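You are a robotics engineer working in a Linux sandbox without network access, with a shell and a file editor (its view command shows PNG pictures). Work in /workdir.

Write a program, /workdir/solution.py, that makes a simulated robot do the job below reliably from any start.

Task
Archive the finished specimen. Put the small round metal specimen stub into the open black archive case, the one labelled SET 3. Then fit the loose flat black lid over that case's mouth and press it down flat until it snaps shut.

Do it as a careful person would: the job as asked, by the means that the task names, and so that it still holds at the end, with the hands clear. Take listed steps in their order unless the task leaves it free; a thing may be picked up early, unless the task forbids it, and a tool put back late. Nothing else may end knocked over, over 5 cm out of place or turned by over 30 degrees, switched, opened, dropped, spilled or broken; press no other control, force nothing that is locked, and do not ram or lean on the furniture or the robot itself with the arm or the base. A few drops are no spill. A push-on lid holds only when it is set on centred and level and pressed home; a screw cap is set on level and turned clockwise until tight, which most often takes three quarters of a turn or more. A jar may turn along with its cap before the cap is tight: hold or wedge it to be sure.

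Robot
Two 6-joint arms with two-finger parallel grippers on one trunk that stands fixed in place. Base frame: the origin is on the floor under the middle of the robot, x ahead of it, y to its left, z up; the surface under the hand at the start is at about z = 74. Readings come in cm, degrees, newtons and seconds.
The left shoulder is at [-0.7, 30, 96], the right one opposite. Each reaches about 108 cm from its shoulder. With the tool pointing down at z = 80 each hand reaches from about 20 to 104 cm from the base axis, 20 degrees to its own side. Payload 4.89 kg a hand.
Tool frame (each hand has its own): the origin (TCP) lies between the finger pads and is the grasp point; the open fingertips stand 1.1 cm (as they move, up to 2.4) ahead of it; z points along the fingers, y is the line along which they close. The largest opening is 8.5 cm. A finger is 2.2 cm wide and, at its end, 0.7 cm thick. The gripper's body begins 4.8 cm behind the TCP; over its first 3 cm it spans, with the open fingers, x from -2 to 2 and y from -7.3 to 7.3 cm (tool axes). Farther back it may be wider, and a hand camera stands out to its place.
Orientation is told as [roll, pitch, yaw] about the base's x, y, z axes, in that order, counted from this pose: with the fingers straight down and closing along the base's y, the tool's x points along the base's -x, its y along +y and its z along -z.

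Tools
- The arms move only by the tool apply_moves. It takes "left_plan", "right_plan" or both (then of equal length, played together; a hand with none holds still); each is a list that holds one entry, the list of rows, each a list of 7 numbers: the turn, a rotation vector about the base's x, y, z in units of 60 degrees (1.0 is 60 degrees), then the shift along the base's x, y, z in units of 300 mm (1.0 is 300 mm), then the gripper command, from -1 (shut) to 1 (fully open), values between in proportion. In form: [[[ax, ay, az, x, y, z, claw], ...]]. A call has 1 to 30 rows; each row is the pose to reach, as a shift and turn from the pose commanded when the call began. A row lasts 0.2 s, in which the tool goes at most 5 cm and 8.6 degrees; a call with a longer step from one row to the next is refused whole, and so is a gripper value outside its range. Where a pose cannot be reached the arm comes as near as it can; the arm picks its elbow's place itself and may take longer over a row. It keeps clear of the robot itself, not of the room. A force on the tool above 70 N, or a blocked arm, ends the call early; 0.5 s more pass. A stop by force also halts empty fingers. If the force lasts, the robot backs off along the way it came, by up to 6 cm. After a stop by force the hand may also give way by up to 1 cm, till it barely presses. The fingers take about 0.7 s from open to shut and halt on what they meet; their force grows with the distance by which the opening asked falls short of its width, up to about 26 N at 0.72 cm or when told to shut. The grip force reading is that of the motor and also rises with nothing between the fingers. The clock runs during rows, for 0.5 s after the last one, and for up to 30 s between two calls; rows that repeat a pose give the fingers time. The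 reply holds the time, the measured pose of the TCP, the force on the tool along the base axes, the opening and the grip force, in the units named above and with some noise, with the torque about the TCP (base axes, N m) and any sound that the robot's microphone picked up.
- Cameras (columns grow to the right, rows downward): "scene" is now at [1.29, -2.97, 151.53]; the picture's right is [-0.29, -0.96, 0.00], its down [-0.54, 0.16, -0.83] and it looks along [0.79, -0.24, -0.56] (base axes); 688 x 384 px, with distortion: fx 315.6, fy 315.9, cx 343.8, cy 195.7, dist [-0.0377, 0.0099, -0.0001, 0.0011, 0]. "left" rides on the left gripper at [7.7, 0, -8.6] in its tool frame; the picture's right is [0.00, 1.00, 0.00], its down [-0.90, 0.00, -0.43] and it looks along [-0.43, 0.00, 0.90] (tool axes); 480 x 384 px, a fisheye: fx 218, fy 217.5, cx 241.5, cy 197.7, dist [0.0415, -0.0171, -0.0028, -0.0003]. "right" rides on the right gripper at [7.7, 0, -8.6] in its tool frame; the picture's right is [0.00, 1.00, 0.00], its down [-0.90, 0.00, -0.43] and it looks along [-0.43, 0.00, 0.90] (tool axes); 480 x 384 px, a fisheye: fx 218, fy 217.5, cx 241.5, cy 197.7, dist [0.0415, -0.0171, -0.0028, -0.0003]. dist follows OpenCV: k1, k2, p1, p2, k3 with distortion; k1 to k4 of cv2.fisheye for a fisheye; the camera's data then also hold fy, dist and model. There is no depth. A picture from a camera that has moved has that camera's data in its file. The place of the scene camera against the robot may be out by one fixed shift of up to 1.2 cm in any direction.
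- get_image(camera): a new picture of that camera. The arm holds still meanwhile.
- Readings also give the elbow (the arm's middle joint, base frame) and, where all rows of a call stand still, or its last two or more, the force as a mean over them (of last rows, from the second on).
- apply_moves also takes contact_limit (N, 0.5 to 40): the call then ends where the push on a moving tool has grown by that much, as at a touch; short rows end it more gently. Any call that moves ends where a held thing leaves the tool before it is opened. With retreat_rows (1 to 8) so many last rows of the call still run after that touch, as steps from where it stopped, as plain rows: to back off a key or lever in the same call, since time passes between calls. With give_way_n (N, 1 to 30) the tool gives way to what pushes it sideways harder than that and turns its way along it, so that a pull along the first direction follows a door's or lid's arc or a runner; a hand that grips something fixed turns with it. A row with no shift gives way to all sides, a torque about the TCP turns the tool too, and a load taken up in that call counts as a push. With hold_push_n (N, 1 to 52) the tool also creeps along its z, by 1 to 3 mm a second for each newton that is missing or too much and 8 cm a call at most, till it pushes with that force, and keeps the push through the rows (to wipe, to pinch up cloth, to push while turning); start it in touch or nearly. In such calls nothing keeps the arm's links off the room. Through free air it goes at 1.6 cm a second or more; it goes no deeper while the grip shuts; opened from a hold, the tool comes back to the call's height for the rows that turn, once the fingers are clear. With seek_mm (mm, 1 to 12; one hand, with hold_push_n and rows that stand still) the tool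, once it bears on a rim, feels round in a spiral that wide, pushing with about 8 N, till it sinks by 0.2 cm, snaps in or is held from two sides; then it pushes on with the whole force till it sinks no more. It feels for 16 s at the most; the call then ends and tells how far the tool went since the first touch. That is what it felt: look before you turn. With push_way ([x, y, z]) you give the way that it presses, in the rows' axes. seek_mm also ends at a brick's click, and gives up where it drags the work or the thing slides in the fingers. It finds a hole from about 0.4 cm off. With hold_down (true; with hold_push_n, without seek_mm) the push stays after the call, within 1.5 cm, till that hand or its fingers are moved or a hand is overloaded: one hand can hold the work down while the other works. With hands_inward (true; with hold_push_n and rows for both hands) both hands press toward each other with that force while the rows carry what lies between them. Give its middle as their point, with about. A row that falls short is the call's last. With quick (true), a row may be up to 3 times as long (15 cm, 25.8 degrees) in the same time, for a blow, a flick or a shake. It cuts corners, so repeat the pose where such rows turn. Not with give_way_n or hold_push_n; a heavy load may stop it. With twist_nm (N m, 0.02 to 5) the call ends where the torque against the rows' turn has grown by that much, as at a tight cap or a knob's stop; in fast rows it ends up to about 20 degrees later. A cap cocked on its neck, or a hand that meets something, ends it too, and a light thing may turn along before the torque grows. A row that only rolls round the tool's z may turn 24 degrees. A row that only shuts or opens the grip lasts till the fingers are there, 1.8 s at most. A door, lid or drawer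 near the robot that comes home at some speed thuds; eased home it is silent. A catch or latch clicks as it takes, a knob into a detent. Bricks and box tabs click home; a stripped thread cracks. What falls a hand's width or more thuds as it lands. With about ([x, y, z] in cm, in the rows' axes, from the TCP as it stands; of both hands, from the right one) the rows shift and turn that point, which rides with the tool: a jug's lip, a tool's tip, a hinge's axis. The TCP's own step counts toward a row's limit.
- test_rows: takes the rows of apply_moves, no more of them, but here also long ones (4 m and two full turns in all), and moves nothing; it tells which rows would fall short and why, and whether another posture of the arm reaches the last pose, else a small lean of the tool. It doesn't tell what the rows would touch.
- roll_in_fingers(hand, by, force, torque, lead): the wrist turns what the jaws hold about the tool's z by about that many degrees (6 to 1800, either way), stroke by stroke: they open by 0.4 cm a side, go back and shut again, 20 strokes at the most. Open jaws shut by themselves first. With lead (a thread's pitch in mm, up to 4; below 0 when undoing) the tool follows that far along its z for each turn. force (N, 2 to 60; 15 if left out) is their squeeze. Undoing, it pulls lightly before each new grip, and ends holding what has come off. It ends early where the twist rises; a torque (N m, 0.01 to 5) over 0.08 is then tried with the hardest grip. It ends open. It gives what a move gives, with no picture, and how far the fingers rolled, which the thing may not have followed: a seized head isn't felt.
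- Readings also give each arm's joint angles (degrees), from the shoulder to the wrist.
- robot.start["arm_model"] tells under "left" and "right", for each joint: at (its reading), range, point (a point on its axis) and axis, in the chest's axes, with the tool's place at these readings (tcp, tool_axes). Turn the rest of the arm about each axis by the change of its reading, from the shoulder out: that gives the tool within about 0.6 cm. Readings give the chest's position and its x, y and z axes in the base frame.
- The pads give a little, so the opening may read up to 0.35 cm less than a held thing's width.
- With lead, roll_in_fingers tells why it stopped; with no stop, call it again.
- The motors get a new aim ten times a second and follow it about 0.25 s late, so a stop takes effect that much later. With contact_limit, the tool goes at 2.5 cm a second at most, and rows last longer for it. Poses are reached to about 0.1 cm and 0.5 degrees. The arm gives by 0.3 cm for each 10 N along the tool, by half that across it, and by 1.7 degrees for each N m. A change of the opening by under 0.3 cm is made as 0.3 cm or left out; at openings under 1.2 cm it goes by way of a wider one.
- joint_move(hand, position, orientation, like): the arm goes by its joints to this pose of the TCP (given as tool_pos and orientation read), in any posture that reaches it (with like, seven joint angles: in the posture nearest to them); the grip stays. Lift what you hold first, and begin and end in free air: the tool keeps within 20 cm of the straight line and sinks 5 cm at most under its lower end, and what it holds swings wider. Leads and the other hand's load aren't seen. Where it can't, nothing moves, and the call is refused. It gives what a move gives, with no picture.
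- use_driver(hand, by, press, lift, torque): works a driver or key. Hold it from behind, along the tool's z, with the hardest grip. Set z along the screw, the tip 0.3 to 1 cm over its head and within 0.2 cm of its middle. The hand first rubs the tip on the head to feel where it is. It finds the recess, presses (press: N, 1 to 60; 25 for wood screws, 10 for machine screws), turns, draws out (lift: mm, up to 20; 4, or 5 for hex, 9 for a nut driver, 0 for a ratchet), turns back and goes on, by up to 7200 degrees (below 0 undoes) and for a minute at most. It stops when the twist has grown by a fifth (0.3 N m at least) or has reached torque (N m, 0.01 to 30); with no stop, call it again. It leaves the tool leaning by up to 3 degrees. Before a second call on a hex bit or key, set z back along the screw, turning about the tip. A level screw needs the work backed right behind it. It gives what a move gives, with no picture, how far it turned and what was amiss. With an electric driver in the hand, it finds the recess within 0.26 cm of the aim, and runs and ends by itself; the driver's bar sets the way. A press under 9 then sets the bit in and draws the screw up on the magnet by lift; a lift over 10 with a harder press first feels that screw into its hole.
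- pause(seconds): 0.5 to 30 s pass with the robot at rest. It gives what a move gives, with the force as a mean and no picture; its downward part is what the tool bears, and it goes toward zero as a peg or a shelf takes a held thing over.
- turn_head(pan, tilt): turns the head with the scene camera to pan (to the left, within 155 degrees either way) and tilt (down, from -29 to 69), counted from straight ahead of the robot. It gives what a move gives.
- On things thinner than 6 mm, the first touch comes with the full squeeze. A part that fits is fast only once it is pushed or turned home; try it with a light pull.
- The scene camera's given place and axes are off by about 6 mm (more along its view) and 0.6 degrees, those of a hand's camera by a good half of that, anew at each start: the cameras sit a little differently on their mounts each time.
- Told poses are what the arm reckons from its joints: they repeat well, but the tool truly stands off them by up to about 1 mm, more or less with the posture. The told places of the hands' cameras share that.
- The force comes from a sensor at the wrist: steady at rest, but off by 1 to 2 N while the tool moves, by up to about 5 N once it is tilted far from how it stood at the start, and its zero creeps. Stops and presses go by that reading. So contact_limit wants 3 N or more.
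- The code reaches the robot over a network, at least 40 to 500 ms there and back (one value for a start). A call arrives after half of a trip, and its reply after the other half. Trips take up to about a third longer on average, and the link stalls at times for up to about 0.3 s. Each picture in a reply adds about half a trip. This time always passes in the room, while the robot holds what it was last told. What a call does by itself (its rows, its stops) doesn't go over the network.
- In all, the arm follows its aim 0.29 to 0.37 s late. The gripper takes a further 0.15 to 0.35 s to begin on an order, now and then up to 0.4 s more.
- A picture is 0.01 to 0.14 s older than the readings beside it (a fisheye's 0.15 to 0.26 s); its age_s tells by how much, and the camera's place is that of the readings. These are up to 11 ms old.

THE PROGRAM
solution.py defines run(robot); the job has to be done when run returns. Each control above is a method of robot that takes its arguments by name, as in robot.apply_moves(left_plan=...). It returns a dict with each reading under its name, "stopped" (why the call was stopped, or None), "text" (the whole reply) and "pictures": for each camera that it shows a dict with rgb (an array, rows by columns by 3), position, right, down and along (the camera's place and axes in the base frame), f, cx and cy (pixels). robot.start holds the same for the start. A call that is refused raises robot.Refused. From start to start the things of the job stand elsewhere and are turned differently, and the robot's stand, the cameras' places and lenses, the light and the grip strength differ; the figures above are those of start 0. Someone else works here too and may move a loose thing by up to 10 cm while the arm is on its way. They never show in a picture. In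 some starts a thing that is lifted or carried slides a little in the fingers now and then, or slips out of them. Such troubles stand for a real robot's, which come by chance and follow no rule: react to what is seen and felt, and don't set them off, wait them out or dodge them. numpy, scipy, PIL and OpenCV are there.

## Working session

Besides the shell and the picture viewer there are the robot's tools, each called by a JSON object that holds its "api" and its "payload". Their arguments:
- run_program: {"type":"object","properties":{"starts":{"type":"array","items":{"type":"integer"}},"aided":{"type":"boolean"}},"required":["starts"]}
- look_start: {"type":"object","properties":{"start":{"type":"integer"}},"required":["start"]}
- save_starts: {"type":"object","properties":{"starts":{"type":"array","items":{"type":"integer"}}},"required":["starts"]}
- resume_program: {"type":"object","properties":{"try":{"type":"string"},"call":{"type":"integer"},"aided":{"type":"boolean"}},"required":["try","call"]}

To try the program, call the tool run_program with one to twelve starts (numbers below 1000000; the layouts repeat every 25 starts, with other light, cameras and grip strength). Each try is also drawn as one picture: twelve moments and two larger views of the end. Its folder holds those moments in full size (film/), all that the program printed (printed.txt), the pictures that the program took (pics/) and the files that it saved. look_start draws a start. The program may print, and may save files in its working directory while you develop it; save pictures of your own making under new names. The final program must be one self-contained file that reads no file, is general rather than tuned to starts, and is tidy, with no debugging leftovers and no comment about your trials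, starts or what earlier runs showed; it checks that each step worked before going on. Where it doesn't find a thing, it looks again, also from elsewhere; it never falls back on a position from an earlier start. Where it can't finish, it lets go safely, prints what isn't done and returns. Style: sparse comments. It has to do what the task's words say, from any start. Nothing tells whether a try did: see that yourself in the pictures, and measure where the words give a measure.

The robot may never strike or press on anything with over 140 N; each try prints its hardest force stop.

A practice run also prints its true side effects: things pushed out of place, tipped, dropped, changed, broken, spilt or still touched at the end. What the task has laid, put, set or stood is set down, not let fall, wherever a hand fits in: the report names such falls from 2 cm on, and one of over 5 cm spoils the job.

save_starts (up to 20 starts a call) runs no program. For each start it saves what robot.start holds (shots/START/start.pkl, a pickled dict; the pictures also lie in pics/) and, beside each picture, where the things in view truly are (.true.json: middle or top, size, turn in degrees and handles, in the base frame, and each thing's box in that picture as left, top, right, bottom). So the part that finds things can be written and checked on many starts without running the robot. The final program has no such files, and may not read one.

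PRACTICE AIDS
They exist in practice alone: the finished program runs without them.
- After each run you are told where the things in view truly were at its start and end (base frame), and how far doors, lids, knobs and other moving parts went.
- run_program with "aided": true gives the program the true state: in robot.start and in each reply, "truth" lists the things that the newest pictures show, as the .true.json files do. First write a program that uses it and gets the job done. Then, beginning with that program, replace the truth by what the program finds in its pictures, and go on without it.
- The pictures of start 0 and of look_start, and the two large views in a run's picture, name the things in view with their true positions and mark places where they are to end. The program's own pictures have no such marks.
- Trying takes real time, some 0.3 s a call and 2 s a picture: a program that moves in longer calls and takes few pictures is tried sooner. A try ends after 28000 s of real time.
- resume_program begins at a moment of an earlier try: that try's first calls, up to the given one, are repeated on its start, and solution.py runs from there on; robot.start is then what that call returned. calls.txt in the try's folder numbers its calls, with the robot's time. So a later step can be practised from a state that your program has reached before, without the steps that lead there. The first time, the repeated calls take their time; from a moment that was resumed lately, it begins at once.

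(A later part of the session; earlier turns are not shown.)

{"api": "run_program", "payload": {"starts": [151,152,153,154,156,157,158,159,160,172,173,174]}}

```text
start 151: the program ran to its end; ended at 190 s after 94 calls; force stops 0; side effects: none; picture: runs/054_start151/film.png
truly, at the start (base frame, cm): specimen stub middle [76.8, 12.2, 74.9], turned 97.0 degrees; slide archive case middle [73.0, -26.3, 83.2], turned 84.0 degrees; sputter coater lid middle [62.8, -59.5, 115.4], turned to -0.0 degrees (shut 0.0, open 88.0); sputter coater power switch middle [44.3, -50.0, 88.5], turned to -0.0 degrees (shut 0.0, open 36.0); slide archive case lid middle [75.0, -14.2, 92.7], turned -90.0 degrees
truly, at the end (base frame, cm): specimen stub middle [72.6, -24.7, 75.2], turned -57.0 degrees; slide archive case middle [73.0, -26.2, 83.2], turned 84.0 degrees; slide archive case lid middle [73.0, -26.2, 92.7], turned -95.0 degrees; slide archive case lid middle [75.0, -14.2, 92.7], turned -90.0 degrees; sputter coater lid middle [62.8, -59.5, 115.4], turned to -0.0 degrees (shut 0.0, open 88.0); slide archive case lid middle [75.0, -6.0, 92.7], turned -90.0 degrees; sputter coater power switch middle [44.3, -50.0, 88.5], turned to -0.0 degrees (shut 0.0, open 36.0); slide archive case middle [75.0, -14.2, 83.2], turned -90.0 degrees; printed sheet middle [59.0, 32.0, 74.0], its own corners [[49.7, 17.0, 74.1], [71.2, 19.3, 74.0], [68.3, 47.0, 74.0], [46.8, 44.7, 74.0]], 100% lying open; ring binder middle [69.0, 4.5, 88.5], turned -90.0 degrees; filament box middle [54.0, -10.0, 75.7], turned 0.0 degrees; slide archive case middle [75.0, -6.0, 83.2], turned -90.0 degrees
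truly, parts that move: sputter coater lid turns from 0 (shut) to 88 (open) degrees: -0 at the start, -0 to -0 on the way, -0 at the end; sputter coater power switch turns from 0 (shut) to 36 (open) degrees: -0 at the start, -0 to -0 on the way, -0 at the end; plastic tower top drawer slides from 0 (shut) to 260 (open) mm: 0 at the start, 0 to 0 on the way, 0 at the end; sputter coater pump button slides from 0 (shut) to 3 (open) mm: -0 at the start, -0 to -0 on the way, -0 at the end; sputter coater timer knob turns from 0 (shut) to 180 (open) degrees: 0 at the start, 0 to 0 on the way, 0 at the end; sputter coater coat button slides from 0 (shut) to 3 (open) mm: -0 at the start, -0 to -0 on the way, -0 at the end
Done: the stub is in the case and the lid has snapped shut.

start 152: the program ran to its end; ended at 190 s after 95 calls; force stops 0; side effects: none; picture: runs/054_start152/film.png
truly, at the start (base frame, cm): specimen stub middle [95.6, 33.3, 74.9], turned 17.0 degrees; slide archive case middle [77.8, -25.1, 83.2], turned 81.0 degrees; sputter coater power switch middle [54.3, -50.0, 88.5], turned to -0.0 degrees (shut 0.0, open 36.0); sputter coater lid middle [72.8, -59.5, 115.4], turned to -0.0 degrees (shut 0.0, open 88.0); ring binder middle [79.0, 4.5, 88.5], turned -90.0 degrees; sputter coater pump button middle [46.8, -53.0, 80.7], slid to -0.0 (shut 0.0, open 0.3); sputter coater timer knob middle [54.7, -62.0, 88.0], turned to 0.0 degrees (shut 0.0, open 180.0); printed sheet middle [69.0, 32.0, 74.0], its own corners [[59.7, 17.0, 74.1], [81.2, 19.3, 74.0], [78.3, 47.0, 74.0], [56.8, 44.7, 74.0]], 100% lying open
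truly, at the end (base frame, cm): specimen stub middle [75.9, -24.0, 75.2], turned -118.0 degrees; slide archive case middle [77.8, -25.1, 83.2], turned 81.0 degrees; slide archive case lid middle [77.8, -25.1, 92.7], turned -99.0 degrees; slide archive case lid middle [85.0, -14.2, 92.7], turned -90.0 degrees; sputter coater lid middle [72.8, -59.5, 115.4], turned to -0.0 degrees (shut 0.0, open 88.0); slide archive case lid middle [85.0, -6.0, 92.7], turned -90.0 degrees; sputter coater power switch middle [54.3, -50.0, 88.5], turned to -0.0 degrees (shut 0.0, open 36.0); slide archive case middle [85.0, -14.2, 83.2], turned -90.0 degrees; printed sheet middle [69.0, 32.0, 74.0], its own corners [[59.7, 17.0, 74.1], [81.2, 19.3, 74.0], [78.3, 47.0, 74.0], [56.8, 44.7, 74.0]], 100% lying open; ring binder middle [79.0, 4.5, 88.5], turned -90.0 degrees; filament box middle [64.0, -10.0, 75.7], turned 0.0 degrees; slide archive case middle [85.0, -6.0, 83.2], turned -90.0 degrees
truly, parts that move: sputter coater power switch turns from 0 (shut) to 36 (open) degrees: -0 at the start, -0 to -0 on the way, -0 at the end; sputter coater lid turns from 0 (shut) to 88 (open) degrees: -0 at the start, -0 to -0 on the way, -0 at the end; sputter coater pump button slides from 0 (shut) to 3 (open) mm: -0 at the start, -0 to -0 on the way, -0 at the end; sputter coater timer knob turns from 0 (shut) to 180 (open) degrees: 0 at the start, 0 to 0 on the way, 0 at the end; plastic tower top drawer slides from 0 (shut) to 260 (open) mm: 0 at the start, 0 to 0 on the way, 0 at the end
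Done: the stub is in the case and the lid has snapped shut.

start 153: the program ran to its end; ended at 257 s after 126 calls; force stops 0; side effects: none; picture: runs/054_start153/film.png
truly, at the start (base frame, cm): specimen stub middle [84.8, 41.4, 74.9], turned -96.0 degrees; slide archive case middle [59.1, -26.9, 83.2], turned 123.0 degrees; sputter coater power switch middle [49.3, -50.0, 88.5], turned to -0.0 degrees (shut 0.0, open 36.0); ring binder middle [74.0, 4.5, 88.5], turned -90.0 degrees; sputter coater lid middle [67.8, -59.5, 115.4], turned to -0.0 degrees (shut 0.0, open 88.0); slide archive case lid middle [80.0, -6.0, 92.7], turned -90.0 degrees; sputter coater timer knob middle [49.7, -62.0, 88.0], turned to 0.0 degrees (shut 0.0, open 180.0); sputter coater pump button middle [41.8, -53.0, 80.7], slid to -0.0 (shut 0.0, open 0.3); slide archive case lid middle [80.0, -14.2, 92.7], turned -90.0 degrees; slide archive case lid middle [59.0, -10.0, 77.8], turned -90.0 degrees
truly, at the end (base frame, cm): slide archive case middle [59.0, -26.9, 83.2], turned 123.0 degrees; slide archive case lid middle [59.0, -26.9, 92.7], turned -57.0 degrees; slide archive case lid middle [80.0, -14.2, 92.7], turned -90.0 degrees; sputter coater lid middle [67.8, -59.5, 115.4], turned to -0.0 degrees (shut 0.0, open 88.0); slide archive case lid middle [80.0, -6.0, 92.7], turned -90.0 degrees; sputter coater power switch middle [49.3, -50.0, 88.5], turned to -0.0 degrees (shut 0.0, open 36.0); slide archive case middle [80.0, -14.2, 83.2], turned -90.0 degrees; printed sheet middle [64.0, 32.0, 74.0], its own corners [[54.7, 17.0, 74.1], [76.2, 19.3, 74.0], [73.3, 47.0, 74.0], [51.8, 44.7, 74.0]], 100% lying open; ring binder middle [74.0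, 4.5, 88.5], turned -90.0 degrees; filament box middle [59.0, -10.0, 75.7], turned 0.0 degrees; slide archive case middle [80.0, -6.0, 83.2], turned -90.0 degrees
truly, parts that move: sputter coater power switch turns from 0 (shut) to 36 (open) degrees: -0 at the start, -0 to -0 on the way, -0 at the end; sputter coater lid turns from 0 (shut) to 88 (open) degrees: -0 at the start, -0 to -0 on the way, -0 at the end; sputter coater timer knob turns from 0 (shut) to 180 (open) degrees: 0 at the start, 0 to 0 on the way, 0 at the end; sputter coater pump button slides from 0 (shut) to 3 (open) mm: -0 at the start, -0 to -0 on the way, -0 at the end; sputter coater coat button slides from 0 (shut) to 3 (open) mm: -0 at the start, -0 to -0 on the way, -0 at the end; plastic tower top drawer slides from 0 (shut) to 260 (open) mm: 0 at the start, 0 to 0 on the way, 0 at the end
The stub does not show in the dark case, but it left the hand at its mouth and lies nowhere else.
Done: the stub is in the case and the lid has snapped shut.

start 154: the program ran to its end; ended at 201 s after 101 calls; force stops 0; side effects: none; picture: runs/054_start154/film.png
truly, at the start (base frame, cm): specimen stub middle [78.7, 32.9, 74.9], turned 174.0 degrees; slide archive case middle [66.5, -21.8, 83.2], turned 114.0 degrees; ring binder middle [69.0, 9.5, 88.5], turned -90.0 degrees; slide archive case lid middle [75.0, -1.0, 92.7], turned -90.0 degrees; sputter coater lid middle [62.8, -54.5, 115.4], turned to -0.0 degrees (shut 0.0, open 88.0); slide archive case lid middle [75.0, -9.2, 92.7], turned -90.0 degrees; slide archive case lid middle [54.0, -5.0, 77.8], turned -90.0 degrees; sputter coater power switch middle [44.3, -45.0, 88.5], turned to -0.0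 degrees (shut 0.0, open 36.0)
truly, at the end (base frame, cm): specimen stub middle [62.2, -26.2, 75.5], turned -155.0 degrees; slide archive case middle [66.4, -21.8, 83.2], turned 114.0 degrees; slide archive case lid middle [66.4, -21.8, 92.7], turned -66.0 degrees; slide archive case lid middle [75.0, -9.2, 92.7], turned -90.0 degrees; sputter coater lid middle [62.8, -54.5, 115.4], turned to -0.0 degrees (shut 0.0, open 88.0); slide archive case lid middle [75.0, -1.0, 92.7], turned -90.0 degrees; sputter coater power switch middle [44.3, -45.0, 88.5], turned to -0.0 degrees (shut 0.0, open 36.0); slide archive case middle [75.0, -9.2, 83.2], turned -90.0 degrees; printed sheet middle [59.0, 37.0, 74.0], its own corners [[49.7, 22.0, 74.1], [71.2, 24.2, 74.0], [68.3, 52.0, 74.0], [46.8, 49.7, 74.0]], 100% lying open; ring binder middle [69.0, 9.5, 88.5], turned -90.0 degrees; filament box middle [54.0, -5.0, 75.7], turned 0.0 degrees; slide archive case middle [75.0, -1.0, 83.2], turned -90.0 degrees
truly, parts that move: sputter coater lid turns from 0 (shut) to 88 (open) degrees: -0 at the start, -0 to -0 on the way, -0 at the end; sputter coater power switch turns from 0 (shut) to 36 (open) degrees: -0 at the start, -0 to -0 on the way, -0 at the end; sputter coater timer knob turns from 0 (shut) to 180 (open) degrees: 0 at the start, 0 to 0 on the way, 0 at the end; plastic tower top drawer slides from 0 (shut) to 260 (open) mm: 0 at the start, 0 to 0 on the way, 0 at the end; sputter coater pump button slides from 0 (shut) to 3 (open) mm: -0 at the start, -0 to -0 on the way, -0 at the end
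Done: the stub is in the case and the lid has snapped shut.

start 156: the program ran to its end; ended at 242 s after 98 calls; force stops 0; side effects: none; picture: runs/054_start156/film.png
truly, at the start (base frame, cm): specimen stub middle [89.7, 40.0, 74.9], turned -158.0 degrees; slide archive case middle [85.0, -17.4, 83.2], turned -90.0 degrees; sputter coater power switch middle [54.3, -45.0, 88.5], turned to -0.0 degrees (shut 0.0, open 36.0); sputter coater lid middle [72.8, -54.5, 115.4], turned to -0.0 degrees (shut 0.0, open 88.0); sputter coater pump button middle [46.8, -48.0, 80.7], slid to -0.0 (shut 0.0, open 0.3); sputter coater timer knob middle [54.7, -57.0, 88.0], turned to 0.0 degrees (shut 0.0, open 180.0); ring binder middle [79.0, 9.5, 88.5], turned -90.0 degrees; slide archive case lid middle [64.0, -5.0, 77.8], turned -90.0 degrees; slide archive case lid middle [85.0, -9.2, 92.7], turned -90.0 degrees
truly, at the end (base frame, cm): specimen stub middle [83.5, -15.4, 75.5], turned -98.0 degrees; slide archive case middle [85.0, -17.4, 83.2], turned -90.0 degrees; slide archive case lid middle [85.0, -17.4, 92.7], turned -90.0 degrees; slide archive case lid middle [85.0, -9.2, 92.7], turned -90.0 degrees; sputter coater lid middle [72.8, -54.5, 115.4], turned to -0.0 degrees (shut 0.0, open 88.0); slide archive case lid middle [85.0, -1.0, 92.7], turned -90.0 degrees; sputter coater power switch middle [54.3, -45.0, 88.5], turned to -0.0 degrees (shut 0.0, open 36.0); slide archive case middle [85.0, -9.2, 83.2], turned -90.0 degrees; printed sheet middle [69.0, 37.0, 74.0], its own corners [[59.7, 22.0, 74.1], [81.2, 24.3, 74.0], [78.3, 52.0, 74.0], [56.8, 49.7, 74.0]], 100% lying open; ring binder middle [79.0, 9.5, 88.5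], turned -90.0 degrees; filament box middle [64.0, -5.0, 75.7], turned 0.0 degrees; slide archive case middle [85.0, -1.0, 83.2], turned -90.0 degrees
truly, parts that move: sputter coater power switch turns from 0 (shut) to 36 (open) degrees: -0 at the start, -0 to -0 on the way, -0 at the end; sputter coater lid turns from 0 (shut) to 88 (open) degrees: -0 at the start, -0 to -0 on the way, -0 at the end; sputter coater pump button slides from 0 (shut) to 3 (open) mm: -0 at the start, -0 to -0 on the way, -0 at the end; sputter coater timer knob turns from 0 (shut) to 180 (open) degrees: 0 at the start, 0 to 0 on the way, 0 at the end; plastic tower top drawer slides from 0 (shut) to 260 (open) mm: 0 at the start, 0 to 0 on the way, 0 at the end
Trouble: the stub slipped out of the left hand.
Done: the stub is in the case and the lid has snapped shut.

start 157: the program ran to its end; ended at 192 s after 95 calls; force stops 0; side effects: none; picture: runs/054_start157/film.png
truly, at the start (base frame, cm): specimen stub middle [87.8, 14.5, 74.9], turned 127.0 degrees; slide archive case middle [67.2, -27.0, 83.2], turned -119.0 degrees; sputter coater power switch middle [49.3, -50.0, 88.5], turned to -0.0 degrees (shut 0.0, open 36.0); sputter coater lid middle [67.8, -59.5, 115.4], turned to -0.0 degrees (shut 0.0, open 88.0); ring binder middle [74.0, 4.5, 88.5], turned -90.0 degrees; sputter coater timer knob middle [49.7, -62.0, 88.0], turned to 0.0 degrees (shut 0.0, open 180.0); sputter coater pump button middle [41.8, -53.0, 80.7], slid to -0.0 (shut 0.0, open 0.3); slide archive case lid middle [80.0, -14.2, 92.7], turned -90.0 degrees
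truly, at the end (base frame, cm): specimen stub middle [62.2, -26.4, 75.5], turned -166.0 degrees; slide archive case middle [67.2, -27.0, 83.2], turned -119.0 degrees; slide archive case lid middle [67.2, -27.0, 92.7], turned -119.0 degrees; slide archive case lid middle [80.0, -14.2, 92.7], turned -90.0 degrees; sputter coater lid middle [67.8, -59.5, 115.4], turned to -0.0 degrees (shut 0.0, open 88.0); slide archive case lid middle [80.0, -6.0, 92.7], turned -90.0 degrees; sputter coater power switch middle [49.3, -50.0, 88.5], turned to -0.0 degrees (shut 0.0, open 36.0); slide archive case middle [80.0, -14.2, 83.2], turned -90.0 degrees; printed sheet middle [64.0, 32.0, 74.0], its own corners [[54.7, 17.0, 74.1], [76.2, 19.3, 74.0], [73.3, 47.0, 74.0], [51.8, 44.7, 74.0]], 100% lying open; ring binder middle [74.0, 4.5, 88.5], turned -90.0 degrees; filament box middle [59.0, -10.0, 75.7], turned 0.0 degrees; slide archive case middle [80.0, -6.0, 83.2], turned -90.0 degrees
truly, parts that move: sputter coater power switch turns from 0 (shut) to 36 (open) degrees: -0 at the start, -0 to -0 on the way, -0 at the end; sputter coater lid turns from 0 (shut) to 88 (open) degrees: -0 at the start, -0 to -0 on the way, -0 at the end; sputter coater timer knob turns from 0 (shut) to 180 (open) degrees: 0 at the start, 0 to 0 on the way, 0 at the end; sputter coater pump button slides from 0 (shut) to 3 (open) mm: -0 at the start, -0 to -0 on the way, -0 at the end; sputter coater coat button slides from 0 (shut) to 3 (open) mm: -0 at the start, -0 to -0 on the way, -0 at the end; plastic tower top drawer slides from 0 (shut) to 260 (open) mm: 0 at the start, 0 to 0 on the way, 0 at the end
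Done: the stub is in the case and the lid has snapped shut.

start 158: the program ran to its end; ended at 228 s after 96 calls; force stops 0; side effects: none; picture: runs/054_start158/film.png
truly, at the start (base frame, cm): specimen stub middle [84.5, 7.2, 74.9], turned -105.0 degrees; slide archive case middle [66.0, -33.9, 83.2], turned -79.0 degrees; sputter coater lid middle [62.8, -64.5, 115.4], turned to -0.0 degrees (shut 0.0, open 88.0); sputter coater power switch middle [44.3, -55.0, 88.5], turned to -0.0 degrees (shut 0.0, open 36.0); slide archive case lid middle [75.0, -19.2, 92.7], turned -90.0 degrees; sputter coater timer knob middle [44.7, -67.0, 88.0], turned to 0.0 degrees (shut 0.0, open 180.0); ring binder middle [69.0, -0.5, 88.5], turned -90.0 degrees
truly, at the end (base frame, cm): specimen stub middle [64.2, -34.0, 75.2], turned 88.0 degrees; slide archive case middle [65.9, -33.9, 83.2], turned -79.0 degrees; slide archive case lid middle [65.9, -33.9, 92.7], turned -79.0 degrees; slide archive case lid middle [75.0, -19.2, 92.7], turned -90.0 degrees; sputter coater lid middle [62.8, -64.5, 115.4], turned to -0.0 degrees (shut 0.0, open 88.0); slide archive case lid middle [75.0, -11.0, 92.7], turned -90.0 degrees; sputter coater power switch middle [44.3, -55.0, 88.5], turned to -0.0 degrees (shut 0.0, open 36.0); slide archive case middle [75.0, -19.2, 83.2], turned -90.0 degrees; printed sheet middle [59.0, 27.0, 74.0], its own corners [[49.7, 12.0, 74.1], [71.2, 14.3, 74.0], [68.3, 42.0, 74.0], [46.8, 39.7, 74.0]], 100% lying open; ring binder middle [69.0, -0.5, 88.5], turned -90.0 degrees; filament box middle [54.0, -15.0, 75.7], turned 0.0 degrees; slide archive case middle [75.0, -11.0, 83.2], turned -90.0 degrees
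truly, parts that move: sputter coater lid turns from 0 (shut) to 88 (open) degrees: -0 at the start, -0 to -0 on the way, -0 at the end; sputter coater power switch turns from 0 (shut) to 36 (open) degrees: -0 at the start, -0 to -0 on the way, -0 at the end; sputter coater timer knob turns from 0 (shut) to 180 (open) degrees: 0 at the start, 0 to 0 on the way, 0 at the end; plastic tower top drawer slides from 0 (shut) to 260 (open) mm: 0 at the start, 0 to 0 on the way, 0 at the end; sputter coater pump button slides from 0 (shut) to 3 (open) mm: -0 at the start, -0 to -0 on the way, -0 at the end
Done: the stub is in the case and the lid has snapped shut.

start 159: the program ran to its end; ended at 203 s after 95 calls; force stops 0; side effects: none; picture: runs/054_start159/film.png
truly, at the start (base frame, cm): specimen stub middle [85.7, 44.1, 74.9], turned 148.0 degrees; slide archive case middle [72.5, -27.7, 83.2], turned -112.0 degrees; sputter coater lid middle [72.8, -59.5, 115.4], turned to -0.0 degrees (shut 0.0, open 88.0); sputter coater power switch middle [54.3, -50.0, 88.5], turned to -0.0 degrees (shut 0.0, open 36.0); sputter coater timer knob middle [54.7, -62.0, 88.0], turned to 0.0 degrees (shut 0.0, open 180.0); ring binder middle [79.0, 4.5, 88.5], turned -90.0 degrees; sputter coater pump button middle [46.7, -53.0, 80.7], slid to -0.0 (shut 0.0, open 0.3); slide archive case lid middle [85.0, -14.2, 92.7], turned -90.0 degrees; sputter coater coat button middle [46.7, -64.0, 80.7], slid to -0.0 (shut 0.0, open 0.3)
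truly, at the end (base frame, cm): specimen stub middle [72.5, -25.8, 75.2], turned 98.0 degrees; slide archive case middle [72.4, -27.8, 83.2], turned -112.0 degrees; slide archive case lid middle [72.4, -27.8, 92.7], turned -112.0 degrees; slide archive case lid middle [85.0, -14.2, 92.7], turned -90.0 degrees; sputter coater lid middle [72.8, -59.5, 115.4], turned to -0.0 degrees (shut 0.0, open 88.0); slide archive case lid middle [85.0, -6.0, 92.7], turned -90.0 degrees; sputter coater power switch middle [54.3, -50.0, 88.5], turned to -0.0 degrees (shut 0.0, open 36.0); slide archive case middle [85.0, -14.2, 83.2], turned -90.0 degrees; printed sheet middle [69.0, 32.0, 74.0], its own corners [[59.7, 17.0, 74.1], [81.2, 19.2, 74.0], [78.3, 47.0, 74.0], [56.8, 44.7, 74.0]], 100% lying open; ring binder middle [79.0, 4.5, 88.5], turned -90.0 degrees; filament box middle [64.0, -10.0, 75.7], turned 0.0 degrees; slide archive case middle [85.0, -6.0, 83.2], turned -90.0 degrees
truly, parts that move: sputter coater lid turns from 0 (shut) to 88 (open) degrees: -0 at the start, -0 to -0 on the way, -0 at the end; sputter coater power switch turns from 0 (shut) to 36 (open) degrees: -0 at the start, -0 to -0 on the way, -0 at the end; sputter coater timer knob turns from 0 (shut) to 180 (open) degrees: 0 at the start, 0 to 0 on the way, 0 at the end; sputter coater pump button slides from 0 (shut) to 3 (open) mm: -0 at the start, -0 to -0 on the way, -0 at the end; sputter coater coat button slides from 0 (shut) to 3 (open) mm: -0 at the start, -0 to -0 on the way, -0 at the end; plastic tower top drawer slides from 0 (shut) to 260 (open) mm: 0 at the start, 0 to 0 on the way, 0 at the end
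Done: the stub is in the case and the lid has snapped shut.

start 160: the program ran to its end; ended at 198 s after 95 calls; force stops 0; side effects: none; picture: runs/054_start160/film.png
truly, at the start (base frame, cm): specimen stub middle [74.6, 8.6, 74.9], turned -20.0 degrees; slide archive case middle [79.4, -34.6, 83.2], turned 88.0 degrees; sputter coater lid middle [72.8, -64.5, 115.4], turned to -0.0 degrees (shut 0.0, open 88.0); sputter coater power switch middle [54.3, -55.0, 88.5], turned to -0.0 degrees (shut 0.0, open 36.0); sputter coater timer knob middle [54.7, -67.0, 88.0], turned to 0.0 degrees (shut 0.0, open 180.0); ring binder middle [79.0, -0.5, 88.5], turned -90.0 degrees; sputter coater pump button middle [46.8, -58.0, 80.7], slid to -0.0 (shut 0.0, open 0.3)
truly, at the end (base frame, cm): specimen stub middle [75.4, -35.2, 75.5], turned 157.0 degrees; slide archive case middle [79.4, -34.6, 83.2], turned 88.0 degrees; slide archive case lid middle [79.4, -34.6, 92.7], turned -92.0 degrees; slide archive case lid middle [85.0, -19.2, 92.7], turned -90.0 degrees; sputter coater lid middle [72.8, -64.5, 115.4], turned to -0.0 degrees (shut 0.0, open 88.0); slide archive case lid middle [85.0, -11.0, 92.7], turned -90.0 degrees; sputter coater power switch middle [54.3, -55.0, 88.5], turned to -0.0 degrees (shut 0.0, open 36.0); slide archive case middle [85.0, -19.2, 83.2], turned -90.0 degrees; printed sheet middle [69.0, 27.0, 74.0], its own corners [[59.7, 12.0, 74.1], [81.2, 14.3, 74.0], [78.3, 42.0, 74.0], [56.8, 39.7, 74.0]], 100% lying open; ring binder middle [79.0, -0.5, 88.5], turned -90.0 degrees; filament box middle [64.0, -15.0, 75.7], turned 0.0 degrees; slide archive case middle [85.0, -11.0, 83.2], turned -90.0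 degrees
truly, parts that move: sputter coater lid turns from 0 (shut) to 88 (open) degrees: -0 at the start, -0 to -0 on the way, -0 at the end; sputter coater power switch turns from 0 (shut) to 36 (open) degrees: -0 at the start, -0 to -0 on the way, -0 at the end; sputter coater timer knob turns from 0 (shut) to 180 (open) degrees: 0 at the start, 0 to 0 on the way, 0 at the end; sputter coater pump button slides from 0 (shut) to 3 (open) mm: -0 at the start, -0 to -0 on the way, -0 at the end; plastic tower top drawer slides from 0 (shut) to 260 (open) mm: 0 at the start, 0 to 0 on the way, 0 at the end
Done: the stub is in the case and the lid has snapped shut.

start 172: the program ran to its end; ended at 188 s after 87 calls; force stops 0; side effects: none; picture: runs/054_start172/film.png
truly, at the start (base frame, cm): specimen stub middle [59.8, 13.0, 74.9], turned 3.0 degrees; slide archive case middle [80.0, -22.4, 83.2], turned -90.0 degrees; sputter coater lid middle [67.8, -59.5, 115.4], turned to -0.0 degrees (shut 0.0, open 88.0); sputter coater power switch middle [49.3, -50.0, 88.5], turned to -0.0 degrees (shut 0.0, open 36.0); ring binder middle [74.0, 4.5, 88.5], turned -90.0 degrees; sputter coater timer knob middle [49.7, -62.0, 88.0], turned to 0.0 degrees (shut 0.0, open 180.0); slide archive case lid middle [80.0, -6.0, 92.7], turned -90.0 degrees; sputter coater pump button middle [41.7, -53.0, 80.7], slid to -0.0 (shut 0.0, open 0.3); slide archive case lid middle [59.0, -10.0, 77.8], turned -90.0 degrees
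truly, at the end (base frame, cm): specimen stub middle [82.4, -21.1, 75.2], turned -118.0 degrees; slide archive case middle [80.0, -22.4, 83.2], turned -90.0 degrees; slide archive case lid middle [80.0, -22.4, 92.7], turned -90.0 degrees; slide archive case lid middle [80.0, -14.2, 92.7], turned -90.0 degrees; sputter coater lid middle [67.8, -59.5, 115.4], turned to -0.0 degrees (shut 0.0, open 88.0); slide archive case lid middle [80.0, -6.0, 92.7], turned -90.0 degrees; sputter coater power switch middle [49.3, -50.0, 88.5], turned to -0.0 degrees (shut 0.0, open 36.0); slide archive case middle [80.0, -14.2, 83.2], turned -90.0 degrees; printed sheet middle [64.0, 32.0, 74.0], its own corners [[54.7, 17.0, 74.1], [76.2, 19.2, 74.0], [73.3, 47.0, 74.0], [51.8, 44.7, 74.0]], 100% lying open; ring binder middle [74.0, 4.5, 88.5], turned -90.0 degrees; filament box middle [59.0, -10.0, 75.7], turned 0.0 degrees; slide archive case middle [80.0, -6.0, 83.2], turned -90.0 degrees
truly, parts that move: sputter coater lid turns from 0 (shut) to 88 (open) degrees: -0 at the start, -0 to -0 on the way, -0 at the end; sputter coater power switch turns from 0 (shut) to 36 (open) degrees: -0 at the start, -0 to -0 on the way, -0 at the end; sputter coater timer knob turns from 0 (shut) to 180 (open) degrees: 0 at the start, 0 to 0 on the way, 0 at the end; sputter coater pump button slides from 0 (shut) to 3 (open) mm: -0 at the start, -0 to -0 on the way, -0 at the end; plastic tower top drawer slides from 0 (shut) to 260 (open) mm: 0 at the start, 0 to 0 on the way, 0 at the end
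Done: the stub is in the case and the lid has snapped shut.

start 173: the program ran to its end; ended at 1431 s after 526 calls; force stops 0; side effects: none; picture: runs/054_start173/film.png
truly, at the start (base frame, cm): specimen stub middle [84.2, 47.4, 74.9], turned -137.0 degrees; slide archive case middle [68.2, -20.8, 83.2], turned 163.0 degrees; sputter coater power switch middle [54.3, -45.0, 88.5], turned to -0.0 degrees (shut 0.0, open 36.0); sputter coater lid middle [72.8, -54.5, 115.4], turned to -0.0 degrees (shut 0.0, open 88.0); sputter coater pump button middle [46.7, -48.0, 80.7], slid to -0.0 (shut 0.0, open 0.3); sputter coater timer knob middle [54.7, -57.0, 88.0], turned to 0.0 degrees (shut 0.0, open 180.0)
truly, at the end (base frame, cm): specimen stub middle [55.0, -25.1, 71.4], turned -85.0 degrees; slide archive case middle [68.2, -20.8, 83.2], turned 163.0 degrees; slide archive case lid middle [85.0, -9.2, 92.7], turned -90.0 degrees; sputter coater lid middle [72.8, -54.5, 115.4], turned to -0.0 degrees (shut 0.0, open 88.0); slide archive case lid middle [85.0, -1.0, 92.7], turned -90.0 degrees; sputter coater power switch middle [54.3, -45.0, 88.5], turned to -0.0 degrees (shut 0.0, open 36.0); slide archive case middle [85.0, -9.2, 83.2], turned -90.0 degrees; slide archive case lid middle [64.0, -5.0, 77.8], turned -90.0 degrees; printed sheet middle [69.0, 37.0, 74.0], its own corners [[59.7, 22.0, 74.1], [81.2, 24.2, 74.0], [78.3, 52.0, 74.0], [56.8, 49.7, 74.0]], 100% lying open; ring binder middle [79.0, 9.5, 88.5], turned -90.0 degrees; filament box middle [64.0, -5.0, 75.7], turned 0.0 degrees; slide archive case middle [85.0, -1.0, 83.2], turned -90.0 degrees
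truly, parts that move: sputter coater power switch turns from 0 (shut) to 36 (open) degrees: -0 at the start, -0 to -0 on the way, -0 at the end; sputter coater lid turns from 0 (shut) to 88 (open) degrees: -0 at the start, -0 to -0 on the way, -0 at the end; sputter coater pump button slides from 0 (shut) to 3 (open) mm: -0 at the start, -0 to -0 on the way, -0 at the end; sputter coater timer knob turns from 0 (shut) to 180 (open) degrees: 0 at the start, 0 to 0 on the way, 0 at the end; plastic tower top drawer slides from 0 (shut) to 260 (open) mm: 0 at the start, 0 to 0 on the way, 0 at the end
Trouble: the stub slipped out of the left hand.
Trouble: the stub slipped out of the right hand.
Trouble: the stub is not where it was seen.
Trouble: the stub is not where it was seen.
Trouble: the stub is not where it was seen.
Trouble: the stub is not where it was seen.
Trouble: the stub is not where it was seen.
Trouble: the stub is not where it was seen.
Trouble: the stub is not where it was seen.
Trouble: the stub is not where it was seen.
Trouble: the stub is not where it was seen.
Trouble: the stub is not where it was seen.
Trouble: the stub is not where it was seen.
Trouble: the stub is not where it was seen.
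Trouble: the stub is not where it was seen.
Trouble: the stub is not where it was seen.
Not done: the stub is not in the case.
Not done: the lid is not fitted.

start 174: the program ran to its end; ended at 302 s after 131 calls; force stops 0; side effects: none; picture: runs/054_start174/film.png
truly, at the start (base frame, cm): specimen stub middle [82.2, 43.7, 74.9], turned -24.0 degrees; slide archive case middle [60.6, -23.4, 83.2], turned -57.0 degrees; slide archive case lid middle [80.0, -14.2, 92.7], turned -90.0 degrees; sputter coater power switch middle [49.3, -50.0, 88.5], turned to -0.0 degrees (shut 0.0, open 36.0); sputter coater lid middle [67.8, -59.5, 115.4], turned to -0.0 degrees (shut 0.0, open 88.0); slide archive case lid middle [80.0, -6.0, 92.7], turned -90.0 degrees; slide archive case lid middle [59.0, -10.0, 77.8], turned -90.0 degrees; ring binder middle [74.0, 4.5, 88.5], turned -90.0 degrees; filament box middle [59.0, -10.0, 75.7], turned 0.0 degrees
truly, at the end (base frame, cm): specimen stub middle [65.2, -19.6, 75.2], turned -46.0 degrees; slide archive case middle [60.6, -23.4, 83.2], turned -57.0 degrees; slide archive case lid middle [60.6, -23.4, 92.7], turned -58.0 degrees; slide archive case lid middle [80.0, -14.2, 92.7], turned -90.0 degrees; sputter coater lid middle [67.8, -59.5, 115.4], turned to -0.0 degrees (shut 0.0, open 88.0); slide archive case lid middle [80.0, -6.0, 92.7], turned -90.0 degrees; sputter coater power switch middle [49.3, -50.0, 88.5], turned to -0.0 degrees (shut 0.0, open 36.0); slide archive case middle [80.0, -14.2, 83.2], turned -90.0 degrees; printed sheet middle [63.9, 31.6, 74.0], its own corners [[54.7, 16.6, 74.1], [76.2, 19.0, 74.0], [73.1, 46.7, 74.0], [51.6, 44.3, 74.0]], 100%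 lying open; ring binder middle [74.0, 4.5, 88.5], turned -90.0 degrees; filament box middle [59.0, -10.0, 75.7], turned 0.0 degrees; slide archive case middle [80.0, -6.0, 83.2], turned -90.0 degrees
truly, parts that move: sputter coater power switch turns from 0 (shut) to 36 (open) degrees: -0 at the start, -0 to -0 on the way, -0 at the end; sputter coater lid turns from 0 (shut) to 88 (open) degrees: -0 at the start, -0 to -0 on the way, -0 at the end; sputter coater pump button slides from 0 (shut) to 3 (open) mm: -0 at the start, -0 to -0 on the way, -0 at the end; sputter coater timer knob turns from 0 (shut) to 180 (open) degrees: 0 at the start, 0 to 0 on the way, 0 at the end; plastic tower top drawer slides from 0 (shut) to 260 (open) mm: 0 at the start, 0 to 0 on the way, 0 at the end
Trouble: the stub slipped out of the left hand.
Trouble: the stub slipped out of the left hand.
Trouble: the stub slipped out of the right hand.
Trouble: the stub slipped out of the right hand.
Trouble: the stub slipped out of the right hand.
Done: the stub is in the case and the lid has snapped shut.
```

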